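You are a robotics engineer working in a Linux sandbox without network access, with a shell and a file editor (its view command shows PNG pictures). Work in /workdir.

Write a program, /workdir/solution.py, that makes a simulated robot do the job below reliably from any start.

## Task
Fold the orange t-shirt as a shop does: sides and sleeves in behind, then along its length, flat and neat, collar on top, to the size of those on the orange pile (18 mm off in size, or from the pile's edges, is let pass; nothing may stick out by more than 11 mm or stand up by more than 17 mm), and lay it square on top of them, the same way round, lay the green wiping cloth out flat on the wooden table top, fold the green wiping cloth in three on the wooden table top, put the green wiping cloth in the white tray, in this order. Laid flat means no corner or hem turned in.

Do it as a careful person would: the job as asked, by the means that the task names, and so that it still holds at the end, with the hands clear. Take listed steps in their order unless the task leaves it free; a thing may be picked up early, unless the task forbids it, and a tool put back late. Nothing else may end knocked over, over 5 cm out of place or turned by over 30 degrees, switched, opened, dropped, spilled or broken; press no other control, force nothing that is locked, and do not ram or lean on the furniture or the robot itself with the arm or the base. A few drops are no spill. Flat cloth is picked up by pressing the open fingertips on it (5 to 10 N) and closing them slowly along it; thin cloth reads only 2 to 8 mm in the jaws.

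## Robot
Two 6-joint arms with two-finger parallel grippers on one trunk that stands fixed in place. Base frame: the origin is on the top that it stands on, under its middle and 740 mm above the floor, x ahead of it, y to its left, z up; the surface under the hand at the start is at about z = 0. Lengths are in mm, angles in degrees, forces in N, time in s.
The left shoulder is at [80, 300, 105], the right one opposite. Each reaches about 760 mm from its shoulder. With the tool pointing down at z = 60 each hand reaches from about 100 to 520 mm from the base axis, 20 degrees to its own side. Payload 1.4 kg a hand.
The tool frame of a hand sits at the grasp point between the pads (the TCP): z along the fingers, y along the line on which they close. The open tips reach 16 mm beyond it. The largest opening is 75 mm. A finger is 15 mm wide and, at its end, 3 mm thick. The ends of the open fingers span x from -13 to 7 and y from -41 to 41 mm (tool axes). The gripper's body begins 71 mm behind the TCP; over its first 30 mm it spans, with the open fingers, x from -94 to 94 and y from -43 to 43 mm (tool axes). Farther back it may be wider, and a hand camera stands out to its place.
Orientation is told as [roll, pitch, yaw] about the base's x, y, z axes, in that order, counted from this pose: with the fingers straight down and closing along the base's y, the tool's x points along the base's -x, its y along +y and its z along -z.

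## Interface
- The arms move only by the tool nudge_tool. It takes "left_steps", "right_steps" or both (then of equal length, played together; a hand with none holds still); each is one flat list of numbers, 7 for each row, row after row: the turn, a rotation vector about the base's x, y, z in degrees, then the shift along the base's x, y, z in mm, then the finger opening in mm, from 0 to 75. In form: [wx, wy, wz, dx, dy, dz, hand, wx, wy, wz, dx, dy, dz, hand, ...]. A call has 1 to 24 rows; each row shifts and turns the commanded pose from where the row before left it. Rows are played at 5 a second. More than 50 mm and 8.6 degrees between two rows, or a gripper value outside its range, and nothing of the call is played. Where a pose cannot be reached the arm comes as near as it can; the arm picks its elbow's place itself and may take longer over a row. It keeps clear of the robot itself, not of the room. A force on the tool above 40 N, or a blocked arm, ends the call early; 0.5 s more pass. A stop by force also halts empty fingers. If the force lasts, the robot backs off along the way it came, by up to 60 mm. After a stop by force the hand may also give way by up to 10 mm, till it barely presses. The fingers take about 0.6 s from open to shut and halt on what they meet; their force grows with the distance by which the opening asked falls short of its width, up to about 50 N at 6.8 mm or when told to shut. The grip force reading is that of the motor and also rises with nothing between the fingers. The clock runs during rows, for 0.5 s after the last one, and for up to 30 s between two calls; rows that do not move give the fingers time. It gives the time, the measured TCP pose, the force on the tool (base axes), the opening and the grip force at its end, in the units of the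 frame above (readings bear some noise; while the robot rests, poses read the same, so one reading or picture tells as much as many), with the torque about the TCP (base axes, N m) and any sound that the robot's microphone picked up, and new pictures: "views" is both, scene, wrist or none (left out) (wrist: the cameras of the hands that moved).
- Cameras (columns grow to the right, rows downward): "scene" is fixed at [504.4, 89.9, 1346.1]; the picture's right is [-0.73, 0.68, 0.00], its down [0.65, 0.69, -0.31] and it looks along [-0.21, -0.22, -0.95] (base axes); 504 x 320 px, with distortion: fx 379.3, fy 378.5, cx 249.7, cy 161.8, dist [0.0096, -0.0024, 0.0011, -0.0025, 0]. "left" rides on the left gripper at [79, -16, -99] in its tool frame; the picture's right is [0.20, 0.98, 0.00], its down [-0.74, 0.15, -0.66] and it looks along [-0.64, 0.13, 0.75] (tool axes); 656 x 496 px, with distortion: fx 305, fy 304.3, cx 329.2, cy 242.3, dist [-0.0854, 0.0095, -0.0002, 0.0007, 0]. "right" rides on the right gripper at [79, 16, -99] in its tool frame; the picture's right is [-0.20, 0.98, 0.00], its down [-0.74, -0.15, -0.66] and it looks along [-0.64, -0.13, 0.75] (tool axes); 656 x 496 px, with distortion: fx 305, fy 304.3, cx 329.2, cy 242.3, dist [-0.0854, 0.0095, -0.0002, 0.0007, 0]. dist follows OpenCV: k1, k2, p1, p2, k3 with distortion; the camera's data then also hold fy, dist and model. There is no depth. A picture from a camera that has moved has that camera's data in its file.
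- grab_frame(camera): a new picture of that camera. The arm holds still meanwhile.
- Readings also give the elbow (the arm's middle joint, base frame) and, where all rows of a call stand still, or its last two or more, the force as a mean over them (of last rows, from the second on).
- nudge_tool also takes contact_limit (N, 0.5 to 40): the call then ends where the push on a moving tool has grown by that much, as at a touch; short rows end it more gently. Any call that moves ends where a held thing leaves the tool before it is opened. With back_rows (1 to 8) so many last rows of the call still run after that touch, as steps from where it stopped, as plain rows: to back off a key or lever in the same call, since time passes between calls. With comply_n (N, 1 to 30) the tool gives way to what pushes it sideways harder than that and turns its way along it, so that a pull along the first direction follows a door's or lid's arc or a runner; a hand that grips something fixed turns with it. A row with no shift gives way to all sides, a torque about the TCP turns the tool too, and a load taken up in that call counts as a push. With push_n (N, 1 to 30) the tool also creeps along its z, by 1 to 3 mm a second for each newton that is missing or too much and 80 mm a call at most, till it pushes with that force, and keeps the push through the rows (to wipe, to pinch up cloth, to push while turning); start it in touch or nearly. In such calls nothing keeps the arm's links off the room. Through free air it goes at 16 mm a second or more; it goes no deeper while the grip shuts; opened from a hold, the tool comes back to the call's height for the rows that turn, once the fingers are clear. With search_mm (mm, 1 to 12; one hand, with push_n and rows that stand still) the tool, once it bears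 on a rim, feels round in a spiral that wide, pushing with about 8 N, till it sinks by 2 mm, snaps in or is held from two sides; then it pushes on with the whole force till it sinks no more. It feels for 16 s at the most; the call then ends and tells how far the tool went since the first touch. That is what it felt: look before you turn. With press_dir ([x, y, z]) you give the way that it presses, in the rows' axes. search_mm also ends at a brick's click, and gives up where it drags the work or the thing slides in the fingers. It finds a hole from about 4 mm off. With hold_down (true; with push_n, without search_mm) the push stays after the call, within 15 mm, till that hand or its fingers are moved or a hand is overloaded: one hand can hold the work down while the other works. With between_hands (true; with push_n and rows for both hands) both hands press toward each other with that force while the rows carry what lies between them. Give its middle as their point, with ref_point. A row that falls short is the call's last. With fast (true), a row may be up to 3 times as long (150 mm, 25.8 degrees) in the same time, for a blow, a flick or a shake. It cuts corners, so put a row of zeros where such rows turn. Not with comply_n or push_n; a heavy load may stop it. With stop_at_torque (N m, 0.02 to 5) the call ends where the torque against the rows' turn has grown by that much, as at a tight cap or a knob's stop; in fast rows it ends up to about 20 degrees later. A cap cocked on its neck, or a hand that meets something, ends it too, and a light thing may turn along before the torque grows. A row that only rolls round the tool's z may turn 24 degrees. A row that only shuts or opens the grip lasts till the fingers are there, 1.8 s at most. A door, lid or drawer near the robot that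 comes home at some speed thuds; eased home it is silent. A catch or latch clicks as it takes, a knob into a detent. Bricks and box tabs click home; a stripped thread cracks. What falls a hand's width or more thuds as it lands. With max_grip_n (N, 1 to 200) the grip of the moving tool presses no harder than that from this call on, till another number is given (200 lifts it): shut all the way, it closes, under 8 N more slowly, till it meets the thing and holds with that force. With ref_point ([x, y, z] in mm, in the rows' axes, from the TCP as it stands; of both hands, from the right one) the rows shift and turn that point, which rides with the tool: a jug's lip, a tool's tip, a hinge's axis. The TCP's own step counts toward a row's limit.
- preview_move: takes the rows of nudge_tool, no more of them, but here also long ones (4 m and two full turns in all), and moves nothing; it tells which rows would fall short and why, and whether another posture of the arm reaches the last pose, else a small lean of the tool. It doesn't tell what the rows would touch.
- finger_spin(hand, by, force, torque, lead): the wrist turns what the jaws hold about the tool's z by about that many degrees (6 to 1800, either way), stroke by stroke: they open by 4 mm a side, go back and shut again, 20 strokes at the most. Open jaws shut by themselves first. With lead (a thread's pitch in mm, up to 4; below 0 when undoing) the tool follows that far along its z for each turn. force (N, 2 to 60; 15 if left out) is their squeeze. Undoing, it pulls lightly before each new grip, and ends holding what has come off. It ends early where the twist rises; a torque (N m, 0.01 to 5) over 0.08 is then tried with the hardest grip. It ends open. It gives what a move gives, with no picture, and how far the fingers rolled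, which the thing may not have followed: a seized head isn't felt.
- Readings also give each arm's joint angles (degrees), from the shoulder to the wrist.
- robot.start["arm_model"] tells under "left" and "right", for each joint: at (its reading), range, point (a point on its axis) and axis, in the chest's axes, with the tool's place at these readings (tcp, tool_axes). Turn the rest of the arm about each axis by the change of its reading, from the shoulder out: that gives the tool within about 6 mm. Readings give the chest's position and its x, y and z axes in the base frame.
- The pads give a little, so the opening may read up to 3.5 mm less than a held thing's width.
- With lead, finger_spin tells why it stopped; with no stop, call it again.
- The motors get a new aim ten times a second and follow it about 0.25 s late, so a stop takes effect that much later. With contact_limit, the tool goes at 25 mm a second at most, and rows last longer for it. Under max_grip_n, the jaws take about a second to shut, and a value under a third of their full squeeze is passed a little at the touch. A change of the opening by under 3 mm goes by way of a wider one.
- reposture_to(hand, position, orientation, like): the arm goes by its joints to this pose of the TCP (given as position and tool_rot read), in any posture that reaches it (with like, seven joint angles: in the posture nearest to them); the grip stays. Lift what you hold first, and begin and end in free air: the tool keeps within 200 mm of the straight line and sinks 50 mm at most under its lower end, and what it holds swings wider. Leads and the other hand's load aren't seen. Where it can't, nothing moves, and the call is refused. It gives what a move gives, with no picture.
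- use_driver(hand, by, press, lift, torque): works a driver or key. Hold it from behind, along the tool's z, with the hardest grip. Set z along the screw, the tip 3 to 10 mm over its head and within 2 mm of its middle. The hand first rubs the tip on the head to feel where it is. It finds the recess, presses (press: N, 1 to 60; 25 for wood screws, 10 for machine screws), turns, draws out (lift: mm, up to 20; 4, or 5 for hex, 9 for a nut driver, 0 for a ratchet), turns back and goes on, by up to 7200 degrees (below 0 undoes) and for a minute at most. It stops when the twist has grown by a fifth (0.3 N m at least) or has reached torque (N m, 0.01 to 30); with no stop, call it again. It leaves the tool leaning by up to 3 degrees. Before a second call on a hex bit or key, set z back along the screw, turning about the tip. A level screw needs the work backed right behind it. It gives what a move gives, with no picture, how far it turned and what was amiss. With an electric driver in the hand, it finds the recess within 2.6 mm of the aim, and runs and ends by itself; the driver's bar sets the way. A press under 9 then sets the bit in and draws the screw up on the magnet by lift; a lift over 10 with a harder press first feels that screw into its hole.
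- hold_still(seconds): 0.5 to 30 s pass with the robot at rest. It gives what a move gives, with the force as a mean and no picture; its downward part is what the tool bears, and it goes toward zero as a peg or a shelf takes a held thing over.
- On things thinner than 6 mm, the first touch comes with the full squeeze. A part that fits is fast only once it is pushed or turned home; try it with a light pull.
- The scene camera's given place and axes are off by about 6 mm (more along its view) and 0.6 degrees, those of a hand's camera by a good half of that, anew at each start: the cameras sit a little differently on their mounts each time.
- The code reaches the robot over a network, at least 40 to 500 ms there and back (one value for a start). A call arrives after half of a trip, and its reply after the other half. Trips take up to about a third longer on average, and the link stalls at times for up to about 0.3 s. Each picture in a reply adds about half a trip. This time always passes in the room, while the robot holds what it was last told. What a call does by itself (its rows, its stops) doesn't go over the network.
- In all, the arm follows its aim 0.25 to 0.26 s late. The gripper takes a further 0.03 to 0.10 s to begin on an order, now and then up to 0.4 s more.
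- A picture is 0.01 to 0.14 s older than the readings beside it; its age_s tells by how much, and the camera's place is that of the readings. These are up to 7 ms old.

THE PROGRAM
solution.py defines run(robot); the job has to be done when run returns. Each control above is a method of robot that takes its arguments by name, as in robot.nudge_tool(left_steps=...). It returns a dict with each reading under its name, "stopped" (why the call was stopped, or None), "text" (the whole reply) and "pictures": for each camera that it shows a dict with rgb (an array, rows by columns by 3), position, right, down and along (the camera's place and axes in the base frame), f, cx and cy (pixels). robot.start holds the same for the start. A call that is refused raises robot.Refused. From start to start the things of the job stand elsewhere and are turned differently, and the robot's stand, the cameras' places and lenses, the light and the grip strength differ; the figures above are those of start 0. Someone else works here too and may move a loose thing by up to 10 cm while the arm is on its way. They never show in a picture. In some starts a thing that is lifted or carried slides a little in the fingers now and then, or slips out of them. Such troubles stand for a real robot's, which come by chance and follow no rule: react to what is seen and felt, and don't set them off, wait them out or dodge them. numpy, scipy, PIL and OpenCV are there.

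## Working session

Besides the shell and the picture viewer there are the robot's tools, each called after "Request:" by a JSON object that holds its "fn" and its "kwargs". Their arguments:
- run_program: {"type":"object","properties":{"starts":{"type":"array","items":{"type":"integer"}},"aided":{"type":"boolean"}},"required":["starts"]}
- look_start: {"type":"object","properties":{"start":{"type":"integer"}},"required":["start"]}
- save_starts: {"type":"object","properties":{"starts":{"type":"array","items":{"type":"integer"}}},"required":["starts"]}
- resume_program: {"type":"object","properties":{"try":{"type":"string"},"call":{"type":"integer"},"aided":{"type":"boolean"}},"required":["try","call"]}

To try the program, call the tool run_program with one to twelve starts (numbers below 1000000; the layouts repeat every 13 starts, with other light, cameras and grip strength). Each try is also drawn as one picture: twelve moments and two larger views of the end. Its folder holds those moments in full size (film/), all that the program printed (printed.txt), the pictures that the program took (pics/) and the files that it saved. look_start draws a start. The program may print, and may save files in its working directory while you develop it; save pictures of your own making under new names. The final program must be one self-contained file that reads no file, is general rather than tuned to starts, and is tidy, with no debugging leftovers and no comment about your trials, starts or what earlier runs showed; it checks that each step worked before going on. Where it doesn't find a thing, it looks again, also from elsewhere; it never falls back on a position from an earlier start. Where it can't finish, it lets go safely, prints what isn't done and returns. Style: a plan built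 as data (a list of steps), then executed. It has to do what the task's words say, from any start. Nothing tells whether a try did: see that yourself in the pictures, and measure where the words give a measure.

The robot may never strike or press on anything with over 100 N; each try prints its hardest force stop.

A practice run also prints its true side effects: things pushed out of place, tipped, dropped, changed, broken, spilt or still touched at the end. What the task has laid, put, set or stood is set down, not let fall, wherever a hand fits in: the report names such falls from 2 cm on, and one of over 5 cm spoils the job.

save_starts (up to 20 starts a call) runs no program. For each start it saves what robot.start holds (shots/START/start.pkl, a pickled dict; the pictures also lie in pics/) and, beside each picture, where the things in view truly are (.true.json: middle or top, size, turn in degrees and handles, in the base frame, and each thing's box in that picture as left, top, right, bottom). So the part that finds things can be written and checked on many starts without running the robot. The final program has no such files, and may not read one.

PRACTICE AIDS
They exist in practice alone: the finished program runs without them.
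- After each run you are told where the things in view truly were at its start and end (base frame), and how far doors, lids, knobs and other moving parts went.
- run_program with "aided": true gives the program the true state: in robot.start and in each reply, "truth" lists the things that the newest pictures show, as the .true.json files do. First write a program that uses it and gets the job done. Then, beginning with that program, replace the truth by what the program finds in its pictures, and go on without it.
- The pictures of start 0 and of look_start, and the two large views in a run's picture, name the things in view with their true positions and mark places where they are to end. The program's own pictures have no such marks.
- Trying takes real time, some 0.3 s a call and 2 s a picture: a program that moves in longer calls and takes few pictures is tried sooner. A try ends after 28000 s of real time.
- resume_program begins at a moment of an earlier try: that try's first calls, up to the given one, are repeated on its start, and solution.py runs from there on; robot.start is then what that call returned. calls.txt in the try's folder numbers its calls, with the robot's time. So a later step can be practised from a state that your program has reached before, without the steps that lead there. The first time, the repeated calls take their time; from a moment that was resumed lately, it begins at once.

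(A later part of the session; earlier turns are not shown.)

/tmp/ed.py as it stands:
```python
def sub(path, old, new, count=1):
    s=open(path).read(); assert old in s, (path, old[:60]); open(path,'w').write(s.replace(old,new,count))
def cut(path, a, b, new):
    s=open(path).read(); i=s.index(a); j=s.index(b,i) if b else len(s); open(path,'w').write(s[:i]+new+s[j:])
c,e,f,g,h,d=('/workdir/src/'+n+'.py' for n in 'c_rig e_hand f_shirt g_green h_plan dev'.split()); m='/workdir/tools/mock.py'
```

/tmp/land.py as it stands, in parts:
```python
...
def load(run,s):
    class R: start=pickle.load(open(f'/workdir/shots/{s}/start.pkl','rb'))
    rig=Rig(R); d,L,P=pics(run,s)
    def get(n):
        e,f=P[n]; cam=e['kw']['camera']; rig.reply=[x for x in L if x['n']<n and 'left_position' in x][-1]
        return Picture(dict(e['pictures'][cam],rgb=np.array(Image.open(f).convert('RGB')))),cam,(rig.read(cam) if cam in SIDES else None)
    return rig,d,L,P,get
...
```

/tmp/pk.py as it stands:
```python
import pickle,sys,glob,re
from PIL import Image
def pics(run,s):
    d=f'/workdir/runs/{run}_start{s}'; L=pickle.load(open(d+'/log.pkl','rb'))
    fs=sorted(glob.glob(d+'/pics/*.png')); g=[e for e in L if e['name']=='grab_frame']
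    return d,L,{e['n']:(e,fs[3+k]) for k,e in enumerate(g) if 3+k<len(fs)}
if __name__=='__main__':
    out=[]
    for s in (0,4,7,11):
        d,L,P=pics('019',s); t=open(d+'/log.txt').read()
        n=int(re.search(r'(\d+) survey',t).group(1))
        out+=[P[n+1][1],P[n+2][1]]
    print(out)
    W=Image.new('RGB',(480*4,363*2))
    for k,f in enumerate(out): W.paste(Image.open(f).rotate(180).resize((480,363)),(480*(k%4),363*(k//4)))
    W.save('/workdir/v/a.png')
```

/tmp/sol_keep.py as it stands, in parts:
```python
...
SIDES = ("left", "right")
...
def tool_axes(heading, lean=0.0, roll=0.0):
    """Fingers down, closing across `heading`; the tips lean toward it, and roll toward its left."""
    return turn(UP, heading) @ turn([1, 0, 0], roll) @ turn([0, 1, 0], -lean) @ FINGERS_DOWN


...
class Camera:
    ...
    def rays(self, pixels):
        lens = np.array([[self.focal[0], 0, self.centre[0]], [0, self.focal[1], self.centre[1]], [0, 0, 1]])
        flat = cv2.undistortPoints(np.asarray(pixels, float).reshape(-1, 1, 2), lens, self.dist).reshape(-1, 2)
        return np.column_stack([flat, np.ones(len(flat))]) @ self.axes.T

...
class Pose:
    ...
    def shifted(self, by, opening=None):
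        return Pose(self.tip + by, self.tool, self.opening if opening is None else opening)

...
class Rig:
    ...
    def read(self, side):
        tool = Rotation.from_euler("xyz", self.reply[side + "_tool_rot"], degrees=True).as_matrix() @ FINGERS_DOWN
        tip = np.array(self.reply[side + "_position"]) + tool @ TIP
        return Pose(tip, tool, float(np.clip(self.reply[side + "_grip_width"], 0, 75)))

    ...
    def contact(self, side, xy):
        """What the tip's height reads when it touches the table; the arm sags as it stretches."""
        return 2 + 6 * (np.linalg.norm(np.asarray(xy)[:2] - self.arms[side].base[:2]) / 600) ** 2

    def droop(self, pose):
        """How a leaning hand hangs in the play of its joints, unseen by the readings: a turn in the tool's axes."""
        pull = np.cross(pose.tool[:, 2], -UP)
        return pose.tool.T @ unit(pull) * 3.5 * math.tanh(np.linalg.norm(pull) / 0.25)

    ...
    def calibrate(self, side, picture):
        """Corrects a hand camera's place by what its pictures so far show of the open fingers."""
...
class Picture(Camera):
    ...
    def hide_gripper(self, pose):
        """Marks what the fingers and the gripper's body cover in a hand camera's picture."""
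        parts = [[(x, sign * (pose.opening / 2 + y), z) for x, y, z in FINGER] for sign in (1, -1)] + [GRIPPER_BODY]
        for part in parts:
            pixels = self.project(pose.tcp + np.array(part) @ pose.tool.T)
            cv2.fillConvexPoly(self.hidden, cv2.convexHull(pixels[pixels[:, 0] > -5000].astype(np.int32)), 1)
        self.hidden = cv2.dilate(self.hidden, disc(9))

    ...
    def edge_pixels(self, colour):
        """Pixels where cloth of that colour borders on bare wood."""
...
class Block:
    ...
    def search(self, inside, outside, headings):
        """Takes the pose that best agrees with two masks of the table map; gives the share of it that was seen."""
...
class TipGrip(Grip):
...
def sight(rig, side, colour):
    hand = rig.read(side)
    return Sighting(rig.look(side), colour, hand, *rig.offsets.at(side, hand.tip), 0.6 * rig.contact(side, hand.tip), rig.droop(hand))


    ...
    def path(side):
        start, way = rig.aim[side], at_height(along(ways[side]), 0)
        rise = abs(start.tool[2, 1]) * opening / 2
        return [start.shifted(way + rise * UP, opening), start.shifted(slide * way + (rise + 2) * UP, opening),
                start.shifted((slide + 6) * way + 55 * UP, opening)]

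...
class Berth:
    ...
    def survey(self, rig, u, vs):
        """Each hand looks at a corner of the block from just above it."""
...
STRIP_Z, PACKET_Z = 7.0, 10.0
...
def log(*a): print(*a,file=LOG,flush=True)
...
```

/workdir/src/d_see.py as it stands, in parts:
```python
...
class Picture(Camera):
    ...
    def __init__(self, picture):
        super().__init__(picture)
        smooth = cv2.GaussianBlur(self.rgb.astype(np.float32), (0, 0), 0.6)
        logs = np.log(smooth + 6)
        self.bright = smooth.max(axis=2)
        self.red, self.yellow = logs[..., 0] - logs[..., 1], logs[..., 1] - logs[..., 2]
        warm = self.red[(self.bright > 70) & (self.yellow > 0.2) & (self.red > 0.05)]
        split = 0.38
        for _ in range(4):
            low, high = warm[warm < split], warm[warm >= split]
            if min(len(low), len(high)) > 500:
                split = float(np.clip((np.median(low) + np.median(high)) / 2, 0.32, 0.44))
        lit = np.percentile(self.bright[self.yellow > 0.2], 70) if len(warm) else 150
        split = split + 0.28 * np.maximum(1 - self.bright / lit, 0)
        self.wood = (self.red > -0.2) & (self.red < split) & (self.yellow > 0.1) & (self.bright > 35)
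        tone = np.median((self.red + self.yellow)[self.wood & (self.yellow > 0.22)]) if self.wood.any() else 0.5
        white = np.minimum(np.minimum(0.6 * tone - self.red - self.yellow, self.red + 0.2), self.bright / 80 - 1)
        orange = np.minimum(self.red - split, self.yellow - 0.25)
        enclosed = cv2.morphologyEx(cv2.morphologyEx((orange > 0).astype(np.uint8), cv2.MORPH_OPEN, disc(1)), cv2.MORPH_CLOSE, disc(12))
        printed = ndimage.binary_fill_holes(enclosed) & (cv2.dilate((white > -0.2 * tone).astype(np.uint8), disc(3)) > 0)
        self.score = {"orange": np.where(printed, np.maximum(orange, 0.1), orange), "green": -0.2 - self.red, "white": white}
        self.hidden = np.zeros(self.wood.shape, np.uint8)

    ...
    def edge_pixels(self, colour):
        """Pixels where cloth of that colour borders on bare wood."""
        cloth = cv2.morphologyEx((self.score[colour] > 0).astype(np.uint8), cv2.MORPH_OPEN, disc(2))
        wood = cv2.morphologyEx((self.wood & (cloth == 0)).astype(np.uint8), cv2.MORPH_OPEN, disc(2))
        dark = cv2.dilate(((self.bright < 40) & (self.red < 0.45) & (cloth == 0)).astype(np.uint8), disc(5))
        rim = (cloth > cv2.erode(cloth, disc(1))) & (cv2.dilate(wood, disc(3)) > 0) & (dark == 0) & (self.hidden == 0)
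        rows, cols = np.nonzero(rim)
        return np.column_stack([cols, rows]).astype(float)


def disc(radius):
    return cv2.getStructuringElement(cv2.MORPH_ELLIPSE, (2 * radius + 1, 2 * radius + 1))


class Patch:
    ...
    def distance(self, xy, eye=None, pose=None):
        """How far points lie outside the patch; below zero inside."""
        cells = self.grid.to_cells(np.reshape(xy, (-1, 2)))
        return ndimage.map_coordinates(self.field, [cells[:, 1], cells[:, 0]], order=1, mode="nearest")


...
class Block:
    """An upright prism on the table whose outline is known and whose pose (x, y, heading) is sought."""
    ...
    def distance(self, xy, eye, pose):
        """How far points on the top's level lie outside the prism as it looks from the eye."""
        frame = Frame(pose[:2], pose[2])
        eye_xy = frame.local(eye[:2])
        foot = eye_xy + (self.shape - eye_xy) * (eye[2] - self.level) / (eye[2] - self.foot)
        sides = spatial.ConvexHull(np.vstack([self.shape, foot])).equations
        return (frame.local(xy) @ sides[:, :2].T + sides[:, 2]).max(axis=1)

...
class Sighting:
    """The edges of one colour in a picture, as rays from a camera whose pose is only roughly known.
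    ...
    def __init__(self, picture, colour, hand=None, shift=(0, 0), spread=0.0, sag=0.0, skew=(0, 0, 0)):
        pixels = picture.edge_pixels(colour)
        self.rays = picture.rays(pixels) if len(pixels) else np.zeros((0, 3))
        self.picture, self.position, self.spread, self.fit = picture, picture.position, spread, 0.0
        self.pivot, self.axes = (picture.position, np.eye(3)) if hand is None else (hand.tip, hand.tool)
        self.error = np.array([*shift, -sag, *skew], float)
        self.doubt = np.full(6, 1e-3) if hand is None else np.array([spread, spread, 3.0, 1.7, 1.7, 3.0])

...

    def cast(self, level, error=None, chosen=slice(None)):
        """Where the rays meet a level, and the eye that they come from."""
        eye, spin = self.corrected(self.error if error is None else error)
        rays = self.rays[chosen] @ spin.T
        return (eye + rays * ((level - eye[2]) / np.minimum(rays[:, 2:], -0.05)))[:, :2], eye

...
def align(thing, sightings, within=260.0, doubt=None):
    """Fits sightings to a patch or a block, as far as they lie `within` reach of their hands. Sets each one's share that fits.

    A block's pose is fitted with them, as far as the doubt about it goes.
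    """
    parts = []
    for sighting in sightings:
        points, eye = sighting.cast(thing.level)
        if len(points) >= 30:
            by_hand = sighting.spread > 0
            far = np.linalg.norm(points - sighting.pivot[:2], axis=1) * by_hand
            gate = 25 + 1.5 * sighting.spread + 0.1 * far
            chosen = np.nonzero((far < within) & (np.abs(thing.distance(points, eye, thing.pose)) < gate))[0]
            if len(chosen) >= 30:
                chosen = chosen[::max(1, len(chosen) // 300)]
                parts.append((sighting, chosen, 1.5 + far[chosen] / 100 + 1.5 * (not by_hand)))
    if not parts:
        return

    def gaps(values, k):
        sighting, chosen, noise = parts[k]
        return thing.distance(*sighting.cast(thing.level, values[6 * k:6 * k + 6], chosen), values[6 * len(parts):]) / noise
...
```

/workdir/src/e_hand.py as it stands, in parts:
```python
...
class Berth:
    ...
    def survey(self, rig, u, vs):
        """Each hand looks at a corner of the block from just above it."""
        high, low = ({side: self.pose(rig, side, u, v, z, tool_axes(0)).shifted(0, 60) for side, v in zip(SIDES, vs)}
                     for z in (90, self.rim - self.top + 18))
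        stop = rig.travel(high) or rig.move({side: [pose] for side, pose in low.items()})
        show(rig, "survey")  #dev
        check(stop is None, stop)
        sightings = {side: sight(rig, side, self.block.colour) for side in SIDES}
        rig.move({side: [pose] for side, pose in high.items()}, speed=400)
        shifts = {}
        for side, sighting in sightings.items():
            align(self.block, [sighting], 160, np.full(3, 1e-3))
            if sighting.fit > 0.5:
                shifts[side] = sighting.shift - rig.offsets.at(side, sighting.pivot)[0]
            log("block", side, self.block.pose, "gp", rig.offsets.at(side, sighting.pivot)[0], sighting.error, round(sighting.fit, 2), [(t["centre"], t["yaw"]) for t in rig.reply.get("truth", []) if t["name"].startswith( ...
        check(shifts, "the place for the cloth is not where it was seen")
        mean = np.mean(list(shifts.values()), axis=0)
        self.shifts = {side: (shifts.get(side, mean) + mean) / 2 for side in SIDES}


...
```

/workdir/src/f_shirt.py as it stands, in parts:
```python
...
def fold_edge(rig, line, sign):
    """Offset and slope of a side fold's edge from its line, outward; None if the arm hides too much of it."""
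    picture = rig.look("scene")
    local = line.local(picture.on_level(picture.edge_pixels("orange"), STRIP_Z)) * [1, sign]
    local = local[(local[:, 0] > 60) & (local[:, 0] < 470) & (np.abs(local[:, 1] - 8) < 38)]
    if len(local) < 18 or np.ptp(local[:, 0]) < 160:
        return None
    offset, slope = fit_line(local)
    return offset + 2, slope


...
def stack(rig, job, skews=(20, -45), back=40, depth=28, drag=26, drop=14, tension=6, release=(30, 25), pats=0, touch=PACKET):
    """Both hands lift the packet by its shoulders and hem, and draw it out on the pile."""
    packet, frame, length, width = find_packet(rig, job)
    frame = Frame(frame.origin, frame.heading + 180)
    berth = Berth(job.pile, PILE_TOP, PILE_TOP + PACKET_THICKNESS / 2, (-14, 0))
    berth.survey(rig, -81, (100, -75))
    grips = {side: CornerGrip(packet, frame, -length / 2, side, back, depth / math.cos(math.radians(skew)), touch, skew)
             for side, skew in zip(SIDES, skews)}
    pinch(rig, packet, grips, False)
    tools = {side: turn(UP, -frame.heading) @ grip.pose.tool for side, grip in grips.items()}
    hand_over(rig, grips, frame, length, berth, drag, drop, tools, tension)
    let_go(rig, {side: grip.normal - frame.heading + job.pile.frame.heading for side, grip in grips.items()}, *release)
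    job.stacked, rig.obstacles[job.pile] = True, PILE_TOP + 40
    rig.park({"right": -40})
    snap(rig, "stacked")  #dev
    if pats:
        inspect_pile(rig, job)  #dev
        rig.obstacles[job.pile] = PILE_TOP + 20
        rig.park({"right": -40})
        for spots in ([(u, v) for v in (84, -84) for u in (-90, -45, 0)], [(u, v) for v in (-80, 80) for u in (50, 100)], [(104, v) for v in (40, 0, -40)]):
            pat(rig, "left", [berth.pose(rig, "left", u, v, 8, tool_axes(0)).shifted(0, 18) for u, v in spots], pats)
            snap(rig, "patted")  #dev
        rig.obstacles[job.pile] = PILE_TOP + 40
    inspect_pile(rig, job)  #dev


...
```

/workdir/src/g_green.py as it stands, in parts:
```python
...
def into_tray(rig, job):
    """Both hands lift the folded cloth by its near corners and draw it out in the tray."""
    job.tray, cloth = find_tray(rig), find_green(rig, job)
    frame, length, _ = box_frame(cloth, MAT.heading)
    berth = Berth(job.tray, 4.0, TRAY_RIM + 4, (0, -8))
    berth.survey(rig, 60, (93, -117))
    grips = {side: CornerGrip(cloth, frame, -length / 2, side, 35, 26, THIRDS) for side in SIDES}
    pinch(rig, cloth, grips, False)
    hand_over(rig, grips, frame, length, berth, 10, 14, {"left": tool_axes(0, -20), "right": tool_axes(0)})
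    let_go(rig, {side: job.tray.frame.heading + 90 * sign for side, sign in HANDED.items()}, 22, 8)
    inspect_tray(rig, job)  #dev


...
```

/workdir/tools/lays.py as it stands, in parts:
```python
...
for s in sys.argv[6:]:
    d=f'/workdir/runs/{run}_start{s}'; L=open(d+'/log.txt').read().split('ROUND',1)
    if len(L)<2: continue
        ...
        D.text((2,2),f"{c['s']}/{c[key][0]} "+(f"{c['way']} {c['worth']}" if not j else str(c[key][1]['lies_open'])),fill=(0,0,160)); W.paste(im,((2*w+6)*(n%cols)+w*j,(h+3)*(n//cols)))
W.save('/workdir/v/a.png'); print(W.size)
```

```bash
cd /workdir; cat /tmp/land.py; cat > /tmp/an/tv.py <<'E'
import sys; sys.path.insert(0,'/tmp')
from land import *
TRAY_OUTLINE = ((90, 155), (-90, 155))
cells=[]
for s in map(int,sys.argv[2:]):
    rig,d,L,P,get=load(sys.argv[1],s); t=open(d+'/log.txt').read().split('ROUND',1)[1]
    n=int(re.search(r'(\d+) survey',t)[1]); B=re.findall(r'block (\w+) \[(.*?)\] gp \[.*?\] \[(.*?)\]',t)[:2]
    for k,(side,pose,err) in zip((n+1,n+2),B):
        p,cam,h=get(k); rig.calibrate(cam,p); p.hide_gripper(h); pose=np.array(pose.split(),float); err=np.array(err.split(),float)
        im=p.rgb.copy(); im[p.score['white']>0,2]=255; im[p.wood,1]=255
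        e=p.edge_pixels('white').astype(int); im[e[:,1],e[:,0]]=(255,0,0)
        cells.append(np.rot90(im,2))
W=np.vstack([np.hstack(cells[i:i+3]) for i in range(0,len(cells),3)])
Image.fromarray(W).resize((1200,int(W.shape[0]*1200/W.shape[1])),Image.LANCZOS).save('/workdir/v/a.png')
E
python3 /tmp/an/tv.py 022 1 6 9
```

```text
import sys; sys.path.insert(0,'/tmp')
import pickle,numpy as np,cv2,re
from PIL import Image
from pk import pics
for f in 'a_kin b_cam c_rig d_see e_hand'.split(): exec(open(f'/workdir/src/{f}.py').read())
np.set_printoptions(precision=1,suppress=True,linewidth=200)
def load(run,s):
    class R: start=pickle.load(open(f'/workdir/shots/{s}/start.pkl','rb'))
    rig=Rig(R); d,L,P=pics(run,s)
    def get(n):
        e,f=P[n]; cam=e['kw']['camera']; rig.reply=[x for x in L if x['n']<n and 'left_position' in x][-1]
        return Picture(dict(e['pictures'][cam],rgb=np.array(Image.open(f).convert('RGB')))),cam,(rig.read(cam) if cam in SIDES else None)
    return rig,d,L,P,get
if __name__=='__main__':
    ok=0
    for n in range(0):
        class R: start=pickle.load(open(f'/workdir/shots/{n}/start.pkl','rb'))
        rig=Rig(R); r=[Picture(R.start['pictures'][s]).mount_error(rig.read(s)) for s in SIDES]
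        print(n,*[None if v is None else v for v in r],end=' | ')
    for s in (3,6,2):
        rig,d,L,P,get=load('020',s); M={'left':[],'right':[]}; N={'left':0,'right':0}
        for n in P:
            if P[n][0]['kw']['camera'] in SIDES and get(n)[2].opening>20:
                p,cam,h=get(n); m=p.mount_error(h); N[cam]+=1
                if m is not None: M[cam].append(m)
        print(); print(s,{c:(len(M[c]),N[c],np.median(M[c],0),np.std(M[c],0)) for c in SIDES})
```

View /workdir/v/a.png

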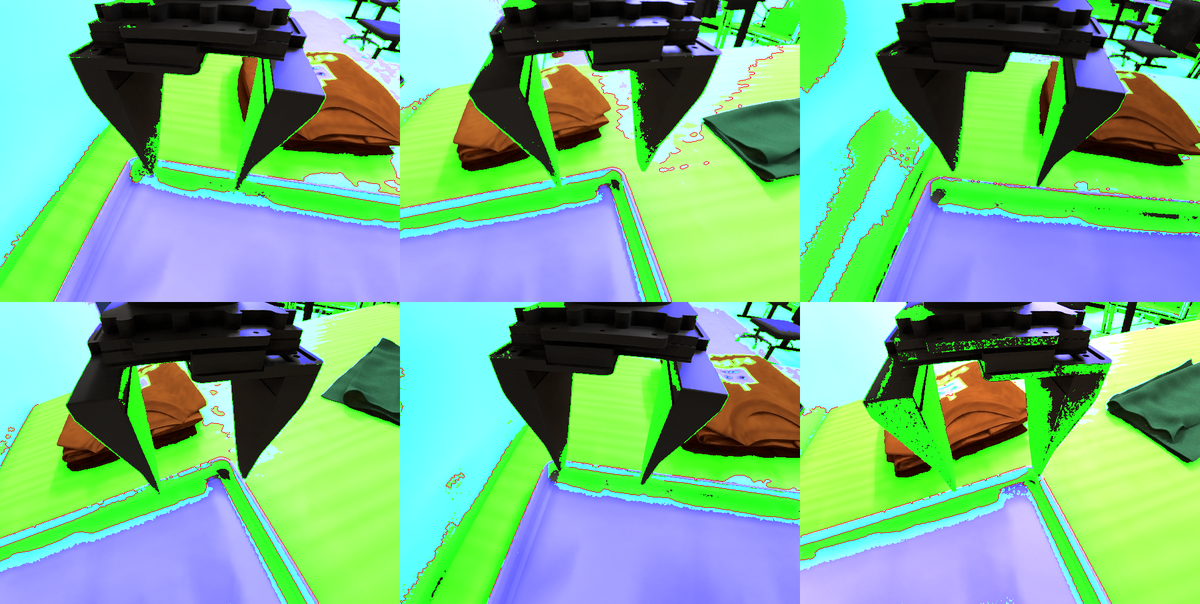

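```bash
cd /workdir; cat > /tmp/an/tv2.py <<'E'
import sys; sys.path.insert(0,'/tmp')
from land import *
cells=[]
for s in map(int,sys.argv[2:]):
    rig,d,L,P,get=load(sys.argv[1],s); t=open(d+'/log.txt').read().split('ROUND',1)[1]
    n=int(re.search(r'(\d+) survey',t)[1])
    for k in (n+1,n+2):
        p,cam,h=get(k)
        tone=np.median((p.red+p.yellow)[p.wood&(p.yellow>.22)])
        a=np.clip((p.red+p.yellow)/tone/1.4,0,1); im=cv2.applyColorMap((a*255).astype(np.uint8),cv2.COLORMAP_JET)[...,::-1].copy(); im[p.bright<45]=0
        print(s,cam,round(tone,2),round(np.median(p.red[p.wood]),2),[ (round(p.red[r,328],2),round(p.yellow[r,328],2),int(p.bright[r,328])) for r in range(150,250,12)])
        cells.append(np.rot90(im[:330],2))
W=np.vstack([np.hstack(cells[i:i+3]) for i in range(0,len(cells),3)])
Image.fromarray(W).resize((1350,int(W.shape[0]*1350/W.shape[1])),Image.LANCZOS).save('/workdir/v/a.png')
E
python3 /tmp/an/tv2.py 022 1 6 9 | sed 's/np.float32//g'
```

```text
1 left 0.62 0.14 [((0.05), (0.06), 169), ((0.05), (0.06), 158), ((0.08), (0.1), 116), ((0.07), (0.13), 79), ((0.08), (0.11), 60), ((0.08), (0.15), 82), ((0.08), (0.1), 177), ((0.23), (0.33), 143), ((0.22), (0.35), 153)]
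1 right 0.45 0.11 [((0.02), (0.06), 168), ((0.02), (0.08), 131), ((0.04), (0.11), 99), ((0.04), (0.09), 80), ((0.07), (0.14), 64), ((0.06), (0.15), 90), ((0.15), (0.25), 179), ((0.18), (0.3), 170), ((0.19), (0.32), 153)]
6 left 0.53 0.12 [((0.06), (0.12), 85), ((0.06), (0.11), 62), ((0.06), (0.15), 48), ((0.06), (0.17), 76), ((0.24), (0.33), 108), ((0.2), (0.33), 127), ((0.21), (0.35), 128), ((0.19), (0.33), 135), ((0.21), (0.35), 129)]
6 right 0.5 0.14 [((0.02), (0.07), 152), ((0.02), (0.06), 146), ((0.04), (0.12), 105), ((0.08), (0.19), 57), ((0.08), (0.15), 43), ((0.06), (0.16), 61), ((0.07), (0.17), 83), ((0.14), (0.27), 162), ((0.19), (0.32), 149)]
9 left 0.59 0.13 [((0.03), (0.06), 155), ((0.03), (0.07), 151), ((0.03), (0.1), 124), ((0.08), (0.18), 70), ((0.08), (0.15), 48), ((0.08), (0.14), 54), ((0.07), (0.14), 89), ((0.21), (0.35), 130), ((0.21), (0.37), 137)]
9 right 0.57 0.2 [((0.07), (0.08), 168), ((0.1), (0.13), 127), ((0.1), (0.14), 94), ((0.1), (0.1), 79), ((0.12), (0.17), 88), ((0.13), (0.17), 106), ((0.24), (0.33), 178), ((0.31), (0.36), 149), ((0.32), (0.38), 117)]
```

View /workdir/v/a.png

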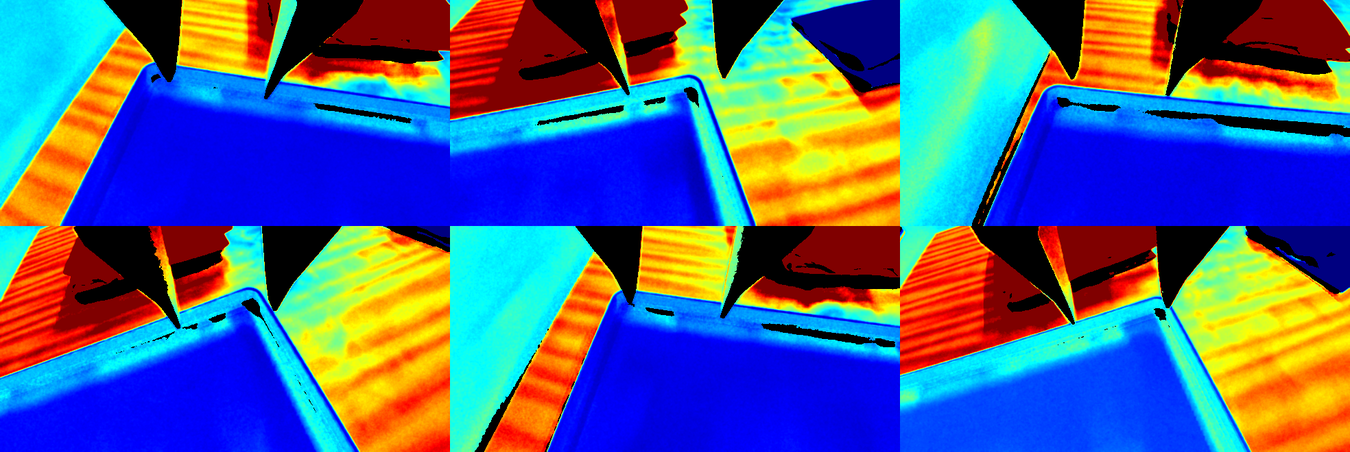

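```bash
cd /workdir; python3 - <<'E'
exec(open('/tmp/ed.py').read())
s='/workdir/src/d_see.py'
sub(s,'''        white = np.minimum(np.minimum(0.6 * tone - self.red - self.yellow, self.red + 0.2), self.bright / 80 - 1)
''','''        grey = np.minimum(0.62 * tone - self.red - self.yellow, self.red + 0.2)
        white = np.minimum(grey, self.bright / 80 - 1)
''')
sub(s,'''"green": -0.2 - self.red, "white": white}''','''"green": -0.2 - self.red,
                      "white": np.minimum(grey, self.bright / 35 - 1)}''')
E
cat > /tmp/an/tv3.py <<'E'
import sys; sys.path.insert(0,'/tmp')
from land import *
TRAY_OUTLINE = ((90, 155), (-90, 155))
for s in map(int,sys.argv[2:]):
    rig,d,L,P,get=load(sys.argv[1],s); t=open(d+'/log.txt').read().split('ROUND',1)[1]
    for m in list(re.finditer(r'(\d+) survey',t))[:3]:
      n=int(m[1]); B=re.findall(r'block (\w+) \[(.*?)\] gp \[.*?\] \[(.*?)\].*?\[\((.*?)\)',t[m.start():])[:2]
      for k in P:
        if k<n and P[k][0]['kw']['camera'] in SIDES and len(rig.mounts[P[k][0]['kw']['camera']])<5:
            p,cam,h=get(k); rig.calibrate(cam,p)
      for k,(side,pose,err,tr) in zip((n+1,n+2),B):
        p,cam,h=get(k); rig.calibrate(cam,p); p.hide_gripper(h); b=Block('white',TRAY_OUTLINE,0.,25.); b.pose=np.array(pose.split(),float)
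        S=Sighting(p,'white',h,(0,0),18,0.6*rig.contact(cam,h.tip),rig.droop(h)); align(b,[S],160,np.full(3,1e-3))
        print(s,side,b.pose,tr,S.error,round(S.fit,2),'reading',b.pose[:2]-S.shift)
E
python3 /tmp/an/tv3.py 022 1 6 9
```

```text
1 left [258.9 207.5   0.7] [258.0, 216.0, 13.0], -89.0 [  2.5 -45.6  -4.6  -0.4  -0.3   2.3] 0.77 reading [256.4 253.1]
1 right [258.9 207.5   0.7] [258.0, 216.0, 13.0], -89.0 [29.5 -9.1 -7.   1.   1.6  0. ] 0.28 reading [229.4 216.6]
1 left [258.9 207.4   0.7] [258.0, 216.0, 13.0], -89.0 [  2.5 -46.   -4.4  -0.2  -0.1   1.9] 0.8 reading [256.4 253.4]
1 right [258.9 207.4   0.7] [258.0, 216.0, 13.0], -89.0 [  9.7 -16.5  -6.5  -0.4   1.3  -2.3] 0.43 reading [249.2 223.9]
1 left [258.8 207.4   0.7] [258.0, 216.0, 13.0], -89.0 [ 1.3 -4.4 -3.4 -0.7  0.2  2.1] 0.79 reading [257.5 211.8]
1 right [258.8 207.4   0.7] [258.0, 216.0, 13.0], -89.0 [ 35.8 -12.9  -6.8   1.4   1.6  -5.1] 0.32 reading [223.  220.3]
6 left [258.9 283.2  -7.2] [251.0, 267.0, 13.0], -92.0 [  6.1 -31.   -5.6   4.1   2.3   0.3] 0.5 reading [252.8 314.2]
6 right [258.9 283.2  -7.2] [251.0, 267.0, 13.0], -92.0 [-0.7  7.2 -5.4  0.9  1.5  4.8] 0.76 reading [259.6 276. ]
6 left [261.8 281.7  -1.5] [251.0, 267.0, 13.0], -92.0 [ 17.9 -37.1  -4.8   1.6   0.3   0.7] 0.71 reading [243.9 318.8]
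6 right [261.8 281.7  -1.5] [251.0, 267.0, 13.0], -92.0 [13.4 10.7 -5.3  0.7  1.9 -0.9] 0.74 reading [248.4 271. ]
6 left [261.8 282.2  -1.7] [251.0, 267.0, 13.0], -92.0 [ 17.5 -37.6  -4.5   1.4   0.6   0.1] 0.73 reading [244.3 319.8]
6 right [261.8 282.2  -1.7] [251.0, 267.0, 13.0], -92.0 [13.9 10.2 -5.2  0.8  1.8 -0.6] 0.74 reading [247.9 272. ]
9 left [245.  234.7   0. ] [240.0, 226.0, 13.0], 90.0 [  5.9 -27.3  -5.2  -0.   -2.2   1.8] 0.55 reading [239.1 262. ]
9 right [245.  234.7   0. ] [240.0, 226.0, 13.0], 90.0 [ 7.7 -1.2 -5.9 -0.8  1.1  3.3] 0.66 reading [237.3 235.9]
9 left [244.9 234.4   0. ] [240.0, 226.0, 13.0], 90.0 [  5.2 -29.1  -5.3  -0.4  -2.5   1.5] 0.64 reading [239.7 263.5]
9 right [244.9 234.4   0. ] [240.0, 226.0, 13.0], 90.0 [ 7.1 -1.9 -6.  -0.3  0.8  3.7] 0.62 reading [237.8 236.3]
9 left [244.9 234.5   0.2] [240.0, 226.0, 13.0], 90.0 [  5.  -27.8  -5.3  -0.   -2.4   1.5] 0.59 reading [239.9 262.3]
9 right [244.9 234.5   0.2] [240.0, 226.0, 13.0], 90.0 [32.9  8.  -6.2  2.4  0.8 -3.7] 0.48 reading [212.  226.5]
```

```bash
cd /workdir; grep -n "edge_pixels" src/*.py | cut -c1-140; python3 - <<'E'
exec(open('/tmp/ed.py').read())
s='/workdir/src/d_see.py'
sub(s,'''        """Pixels where cloth of that colour borders on bare wood."""''','''        """Pixels where a thing of that colour borders on bare wood, and for each a point just inside it."""''')
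sub(s,'''        return np.column_stack([cols, rows]).astype(float)
''','''        pixels, slopes = np.column_stack([cols, rows]).astype(float), np.gradient(cv2.GaussianBlur(cloth.astype(np.float32), (0, 0), 3))
        return pixels, pixels + 20 * np.column_stack([slope[rows, cols] for slope in slopes[::-1]])
''')
sub(s,'''        pixels = picture.edge_pixels(colour)
        self.rays = picture.rays(pixels) if len(pixels) else np.zeros((0, 3))
''','''        self.rays, self.inner_rays = (picture.rays(pixels) if len(pixels) else np.zeros((0, 3)) for pixels in picture.edge_pixels(colour))
''')
sub(s,'''    def cast(self, level, error=None, chosen=slice(None)):''','''    def cast(self, level, error=None, chosen=slice(None), inner=False):''')
sub(s,'''        rays = self.rays[chosen] @ spin.T''','''        rays = (self.inner_rays if inner else self.rays)[chosen] @ spin.T''')
sub(s,'''            chosen = np.nonzero((far < within) & (np.abs(thing.distance(points, eye, thing.pose)) < gate))[0]
''','''            outside, inside = (thing.distance(*sighting.cast(thing.level, inner=inner), thing.pose) for inner in (False, True))
            chosen = np.nonzero((far < within) & (np.abs(outside) < gate) & (inside < outside))[0]
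''')
sub(s,'''        points, eye = sighting.cast(thing.level)
        if len(points) >= 30:''','''        points = sighting.cast(thing.level)[0]
        if len(points) >= 30:''')
sub(f,'''picture.edge_pixels("orange"), STRIP_Z''','''picture.edge_pixels("orange")[0], STRIP_Z''')
E
sed -i "s/e=p.edge_pixels('white')/e=p.edge_pixels('white')[0]/" /tmp/an/tv.py; python3 /tmp/an/tv3.py 022 1 6 9 | cut -d']' -f3- ; python3 /tmp/an/tv.py 022 1 6 9
```

```text
src/d_see.py:88:    def edge_pixels(self, colour):
src/d_see.py:220:        pixels = picture.edge_pixels(colour)
src/f_shirt.py:73:    local = line.local(picture.on_level(picture.edge_pixels("orange"), STRIP_Z)) * [1, sign]
src/x2.py:69:    c=snap(rig,tag,z=9); px=c.edge_pixels('orange'); L=line.local(c.on_level(px,9))*[1,sg]
, -89.0 [ 1.1 -5.1 -3.  -1.8  0.2  1.6] 0.88 reading [257.8 212.6]
, -89.0 [ 8.2 -7.4 -5.7  1.   1.2 -1. ] 0.55 reading [250.7 214.9]
, -89.0 [ 1.2 -5.  -3.  -1.5  0.3  1.4] 0.88 reading [257.7 212.4]
, -89.0 [ 8.7 -7.7 -5.8  0.7  1.  -1.3] 0.53 reading [250.2 215.1]
, -89.0 [ 1.2 -5.6 -3.1 -1.7  0.3  1.7] 0.88 reading [257.6 213. ]
, -89.0 [ 7.8 -7.3 -5.5  1.   1.1 -1.1] 0.61 reading [251.  214.7]
, -92.0 [ 16.9 -41.5  -4.6   0.8   0.6   4.6] 0.69 reading [242.  324.7]
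, -92.0 [-1.6  7.4 -4.6  1.2  0.9  4.8] 0.9 reading [260.5 275.8]
, -92.0 [ 17.8 -37.2  -4.4   1.3   0.7   0.2] 0.79 reading [244.  318.9]
, -92.0 [12.7 10.7 -4.6  1.2  1.6 -0.7] 0.86 reading [249.1 271. ]
, -92.0 [ 17.7 -38.2  -4.4   1.2   0.8   0.2] 0.75 reading [244.1 320.4]
, -92.0 [13.2 10.2 -4.6  1.2  1.6 -0.4] 0.86 reading [248.6 272. ]
, 90.0 [ 6.3 11.8 -3.2  0.   0.1  2.7] 0.75 reading [238.7 222.9]
, 90.0 [ 6.9 -3.2 -5.4 -0.7  0.9  3.5] 0.65 reading [238.1 237.9]
, 90.0 [ 5.7 10.7 -3.2  0.   0.1  2.6] 0.75 reading [239.2 223.7]
, 90.0 [ 6.9 10.2 -5.5 -0.3  1.   3.8] 0.65 reading [238.  224.2]
, 90.0 [ 5.4 11.7 -3.6  0.2 -0.3  2.6] 0.68 reading [239.5 222.8]
, 90.0 [ 8.4 -3.6 -5.5 -0.7  1.2  3.4] 0.63 reading [236.5 238.1]
```

View /workdir/v/a.png

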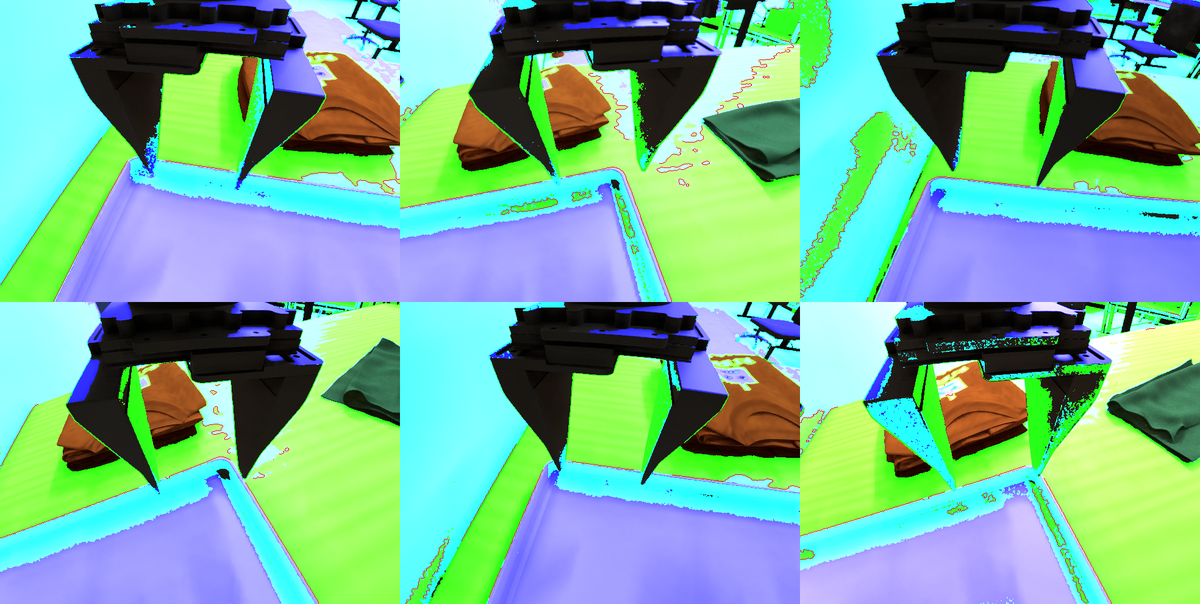

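```bash
cd /workdir; python3 - <<'E'
exec(open('/tmp/ed.py').read())
s='/workdir/src/d_see.py'
sub(s,'''        cloth = cv2.morphologyEx((self.score[colour] > 0).astype(np.uint8), cv2.MORPH_OPEN, disc(2))
        wood =''','''        cloth = cv2.morphologyEx(ndimage.binary_fill_holes(self.score[colour] > 0).astype(np.uint8), cv2.MORPH_OPEN, disc(2))
        wood =''')
sub(e,'''        """Each hand looks at a corner of the block from just above it."""
        high, low = ({side: self.pose(rig, side, u, v, z, tool_axes(0)).shifted(0, 60) for side, v in zip(SIDES, vs)}''','''        """Each of the hands in `vs` looks at a corner of the block from just above it."""
        high, low = ({side: self.pose(rig, side, u, v, z, tool_axes(0)).shifted(0, 60) for side, v in vs.items()}''')
sub(e,'''sight(rig, side, self.block.colour) for side in SIDES}''','''sight(rig, side, self.block.colour) for side in vs}''')
sub(f,'''berth.survey(rig, -81, (100, -75))''','''berth.survey(rig, -81, {"left": 100, "right": -75})''')
sub(g,'''berth.survey(rig, 60, (93, -117))''','''berth.survey(rig, 60, {"right": -117})''')
E
python3 /tmp/an/tv3.py 022 1 6 9 | grep -n "" | awk 'NR%2==0' | cut -d']' -f3-; grep -A42 -m1 "tray call" runs/022_start6/log.txt | grep -v TRUTH | cut -c1-250 | tail -30; sed -n '/^577 survey/,/SETBACK/p' runs/022_start6/log.txt | cut -c1-250 | head -50
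```

```text
, -89.0 [ 6.7 -6.9 -4.4  0.9  0.8 -1.1] 0.79 reading [252.2 214.4]
, -89.0 [ 7.1 -6.9 -4.3  0.9  0.8 -1.1] 0.81 reading [251.8 214.3]
, -89.0 [ 6.2 -6.9 -4.2  0.9  0.7 -1.2] 0.83 reading [252.6 214.3]
, -92.0 [-1.7  7.4 -4.6  1.1  0.9  4.8] 0.89 reading [260.6 275.8]
, -92.0 [12.7 10.7 -4.5  1.2  1.6 -0.6] 0.86 reading [249.1 271. ]
, -92.0 [13.2 10.2 -4.6  1.2  1.6 -0.4] 0.86 reading [248.6 272. ]
, 90.0 [ 5.9 11.4 -4.  -0.9  1.2  3.6] 0.91 reading [239.1 223.3]
, 90.0 [ 5.1 11.4 -3.5 -0.6  1.2  3.7] 1.0 reading [239.8 223. ]
, 90.0 [ 6.5 11.5 -3.5 -0.6  1.2  3.7] 1.0 reading [238.4 223. ]
367 held     t=633.6 |l [ 290.3 -113.7   14.7] err[0.7 4.  0.9] rot[ 0.8  0.8 -0.7] F[-1.7  2.1 -2. ] w0.1 |r [ 378.7 -323.1   11.8] err[-0.2 -0.3  0.1] rot[-0.  -0.4 -0.4] F[-0.3  0.7  2.2] w3.0 
MISS ['left']
368 free     t=635.5 |l [ 287.8 -108.1   57.5] err[  3.8  -3.2 -11.3] rot[ 1.   0.8 -0.7] F[-0.2  0.6 -1.3] w21.7 
369 above    t=636.6 |l [ 292.  -120.5   50.6] err[ 3.7 -3.9  0.5] rot[-0.4  0.7 -0.9] F[-2.5  4.6 -1.5] w42.1 
edge left CornerGrip [ 294.  -104.3] None bite 30 head 23 tilt (0, 5) normal 113 fit 1.0 [ 13.9 -11.6  -3.6  -0.1  -0.1  -2.8]
372 press    t=639.6 |l [283.1 -98.7   1.4] err[  4.4 -15.2  12.4] rot[-2.9  0.5 -0.6] F[ 1.8 -2.6  7.1] w41.8 
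374 shut     t=642.8 |l [281.5 -96.7  -2.8] err[-5.5  5.2 15.9] rot[ 0.5  1.9 -1. ] F[-2.3  4.6  8.3] w0.0 
376 held     t=644.4 |l [ 294. -118.   19.] err[2.2 2.3 5.1] rot[ 0.6  0.5 -0.9] F[-2.2  1.5 -0.9] w0.0 
MISS ['left']
377 free     t=646.3 |l [ 291.2 -111.7   57.4] err[  4.9  -4.2 -11.4] rot[ 1.   0.8 -0.8] F[-1.   1.6 -1.3] w22.0 
378 above    t=647.3 |l [ 292.9 -123.    53. ] err[ 3.7 -4.4  1.4] rot[-0.7  0.3 -0.9] F[-1.9  3.5 -1.6] w45.8 
edge left CornerGrip [ 294.  -104.3] None bite 34 head 23 tilt (3, 5) normal 113 fit 1.0 [ 13.4 -14.3  -2.6   0.4  -0.4  -2.6]
381 press    t=650.4 |l [284.6 -98.1   2.6] err[  5.1 -19.   12.8] rot[-3.3 -0.3 -0.6] F[-0.9 -0.6  4. ] w45.9 
383 shut     t=653.9 |l [ 291.6 -109.1   -2.3] err[ 2.2 -7.9 16.4] rot[-1.6  0.7 -1.2] F[-1.3  2.   5.9] w0.1 
385 held     t=655.4 |l [ 297.3 -122.7   12.7] err[ 3.4 -1.5 -1.1] rot[-0.   0.6 -0.8] F[ 0.  -0.6  0.1] w0.1 
MISS ['left']
386 free     t=657.4 |l [ 291.6 -111.8   58.1] err[  3.2  -3.4 -10.8] rot[ 0.8  1.1 -0.8] F[-0.2 -0.3 -0.7] w21.4 
387 above    t=658.5 |l [ 293.  -122.2   51.2] err[ 3.1 -1.8  0.3] rot[-0.5  0.7 -0.5] F[-2.4  2.5 -1.3] w50.5 
edge left CornerGrip [ 294.  -104.3] [ 293.7 -103.7] bite 38 head 23 tilt (6, 5) normal 113 fit 0.98 [ 8.9 -2.5 -2.3  1.8  0.7 -1.6]
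390 press    t=661.6 |l [ 289.6 -112.4    3.4] err[  7.2 -16.5  14.3] rot[-3.  -0.2 -0.5] F[ 1.3 -2.9  6.5] w50.2 
392 shut     t=664.9 |l [ 296.5 -127.8    0.4] err[ 4.6 -9.7 20.3] rot[-2.3  0.  -1. ] F[-2.   2.9  4.3] w5.1 
394 held     t=666.9 |l [ 303.8 -139.9   14.8] err[ 4.1 -3.7  0.6] rot[-0.2  0.4 -0.9] F[-1.2  1.  -0.6] w2.1 
jaws {'left': array([-34.8,  94.8]), 'right': array([ -34.8, -107.1])} hang 105
395 carry    t=669.2 |l [ 357.3 -110.1  145.6] err[  2.2  -4.  -13. ] rot[ 0.9  0.8 -1.3] F[-1.  -0.2 -0.7] w2.1 |r [ 438.1 -303.9  153.7] err[-0.8 -0.2 -4.8] rot[ 0.8  1.1 -0.3] F[1.7 0.  1.1] w2.5 
drag 10
399 carry    t=674.9 |l [346.6 351.  123.7] err[ 0.6 -7.2  1.7] rot[ 0.4  0.7 -0.6] F[-0.7 -0.9 -0.3] w1.7 |r [319.3 158.6 127.5] err[-1.4  0.8  2.3] rot[0.7 0.  0.1] F[1.7 2.7 0.2] w2.5 
401 carry    t=678.5 |l [248.1 367.4  22. ] err[15.8 -5.2  1.4] rot[ 0.  -1.3 -0.4] F[ 3.6 -0.7  3.1] w1.7 |r [211.  175.2  30.8] err[3.9 3.1 6.7] rot[ 1.3 -0.3  0.1] F[2.3 2.5 0.2] w2.4 
402 settled  t=679.4 |l [239.4 368.7  20.3] err[22.  -5.7 -0.3] rot[ 0.1 -2.9 -0.3] F[ 5.3 -0.7  5.3] w1.7 |r [207.8 174.8  26.9] err[4.2 2.2 2.8] rot[ 0.8 -0.1  0. ] F[ 0.5 -0.8  1.6] w2.6 
403 settled  t=680.4 |l [232.7 369.8  20.1] err[22.7 -5.5 -0.5] rot[-0.  -3.2 -0.3] F[ 4.7 -1.2  5.7] w1.7 |r [207.3 175.   27. ] err[4.  2.4 2.9] rot[ 0.8 -0.1  0. ] F[1.1 0.5 1. ] w2.6 
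407 free     t=685.0 |l [213.2 383.3  70.3] err[ 1.6 -5.9 -5.3] rot[-0.6  1.3 -0.6] F[-0.4  0.6 -1.3] w22.0 |r [201.6 160.   70.6] err[ 0.1  1.2 -8.5] rot[-0.8  0.3  0.1] F[-0.5 -1.5 -0.9] w21.8 
577 survey   t=960.7 |l [324.8 365.   54.4] err[-0.1  1.9  4.2] rot[ 0.1 -0.6  0.3] F[-0.1  0.3  0.2] w59.7 |r [315.1 155.6  58.5] err[-2.4  2.2  4.9] rot[ 0.9 -0.1 -0.2] F[0.5 1.1 1.2] w60.0 
block left [261.9 280.3  -2. ] gp [0. 0.] [ 46.3 -25.   -5.6   1.3   1.4  -2.8] 0.4 [([251.0, 267.0, 13.0], -92.0), ([524.0, 190.0, 31.0], 86.0), ([526.0, 201.0, 10.0], 84.0)]
block right [261.9 280.3  -2. ] gp [0. 0.] [15.5  3.  -7.2  1.4  2.   1.2] 0.53 [([251.0, 267.0, 13.0], -92.0), ([524.0, 190.0, 31.0], 86.0), ([526.0, 201.0, 10.0], 84.0)]
581 above    t=964.8 |l [ 300.3 -105.8   50.1] err[-0.1  5.8 -0.8] rot[ 0.1 -0.  -0.5] F[-3.6  2.5 -1.2] w38.0 |r [ 368.8 -336.4   44.7] err[-0.8  1.7 -4. ] rot[-0.7  0.6  0. ] F[ 2.8 -0.4  0. ] w37.6 
edge left CornerGrip [ 307.9 -101.7] None bite 26 head 17 tilt (3, 5) normal 107 fit 1.0 [ 9.5 -3.4 -3.9 -1.4  1.2 -1. ]
edge right CornerGrip [ 381.3 -342.1] [ 381.8 -341.2] bite 26 head 17 tilt (0, 0) normal -73 fit 1.0 [ 8.  15.6 -6.9  1.4  3.   1.6]
585 press    t=968.3 |l [299.3 -98.7   2.1] err[ 2.1 -6.6 13.8] rot[-2.3 -1.   0.1] F[-0.6 -0.6  4.4] w37.7 |r [ 375.6 -351.     2.7] err[1.2 0.1 6.3] rot[-0.6 -0.4 -0.3] F[-0.5  0.   3.8] w37.5 
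588 shut     t=971.8 |l [297.1 -97.8  -2.4] err[-5.8 13.6 17.3] rot[ 1.1  1.4 -0.1] F[-1.9  6.1  6.7] w0.0 |r [ 373.6 -338.1    2.8] err[ 6.4 -8.8 11.7] rot[-1.4 -1.6 -0.4] F[ 2.8 -1.8  8.7] w6.3 
591 held     t=974.5 |l [ 304.  -109.9    2.2] err[ -2.   13.3 -11.8] rot[ 2.2  1.  -0.1] F[-0.8  0.1 -1. ] w0.0 |r [ 366.5 -333.    12.2] err[ 0.3 -1.1  0.6] rot[-0.1 -0.   0. ] F[0.1 0.1 1.6] w2.3 
MISS ['left']
592 free     t=976.4 |l [ 300.7 -107.6   59.8] err[-1.2  2.2 -9.2] rot[ 1.   0.2 -0.3] F[ 0.1  0.1 -1. ] w22.6 
TIMEUP
```

```bash
cd /workdir; sed -n '/^407 free/,+8p' runs/022_start6/log.txt | cut -c1-250; ls runs/022_start6/ | grep -E "_(39[0-9]|4[01][0-9])_" | tr '\n' ' '; python3 - <<'E'
from PIL import Image
import glob
d='/workdir/runs/022_start6/'
fs=[f for f in sorted(glob.glob(d+'w_*')) if 394<=int(f.split('_')[-2])<=414]
ts=[f for f in sorted(glob.glob(d+'top_*')) if 404<=int(f.split('_')[-2])<=416]
W=Image.new('RGB',(1440,544))
for k,f in enumerate(fs[:5]): W.paste(Image.open(f).rotate(180).resize((360,272)),(360*(k%4),272*(k//4)))
for k,f in enumerate(ts[:3]): W.paste(Image.open(f).crop((0,200,360,472)),(360*(k+1),272))
W.save('/workdir/v/a.png'); print(fs,ts)
E
```

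```text
407 free     t=685.0 |l [213.2 383.3  70.3] err[ 1.6 -5.9 -5.3] rot[-0.6  1.3 -0.6] F[-0.4  0.6 -1.3] w22.0 |r [201.6 160.   70.6] err[ 0.1  1.2 -8.5] rot[-0.8  0.3  0.1] F[-0.5 -1.5 -0.9] w21.8 
TRUTH 412 691.5 {'centre': [266.0, 259.0, 12.0], 'top_z': 33.0, 'own_corners': [[188.0, 142.0, 26.0], [222.0, 375.0, 23.0], [343.0, 388.0, 33.0], [329.0, 136.0, 23.0]], 'lies_open': 0.37}
beyond the tray 13 0.91
TRUTH 414 693.9 {'centre': [266.0, 259.0, 12.0], 'top_z': 33.0, 'own_corners': [[188.0, 142.0, 26.0], [222.0, 375.0, 23.0], [343.0, 388.0, 33.0], [329.0, 136.0, 23.0]], 'lies_open': 0.37}
oblong 0.33 30 [-64.5 517.6] -48 244 193 0.637 [91.  29.6 39.1 73.6]
oblong 0.33 30 [-64.5 517.6] -48 244 193 0.637 [91.  29.6 39.1 73.6]
oblong 0.33 30 [-64.5 517.6] -48 244 193 0.637 [91.  29.6 39.1 73.6]
oblong 0.33 30 [-64.5 517.6] -48 244 193 0.637 [91.  29.6 39.1 73.6]
oblong 1 24 [-64.5 517.6] -48 244 193 0.637 [91.  29.6 39.1 73.6]
top_396_s.png top_400_s.png top_404_s.png top_412_s.png top_414_s.png top_419_s.png w_391_press.png w_393_shut.png w_397_hang.png w_398_hang.png w_405_laid.png w_406_laid.png w_410_tray.png ['/workdir/runs/022_start6/w_397_hang.png', '/workdir/runs/022_start6/w_398_hang.png', '/workdir/runs/022_start6/w_405_laid.png', '/workdir/runs/022_start6/w_406_laid.png', '/workdir/runs/022_start6/w_410_tray.png'] ['/workdir/runs/022_start6/top_404_s.png', '/workdir/runs/022_start6/top_412_s.png', '/workdir/runs/022_start6/top_414_s.png']
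```

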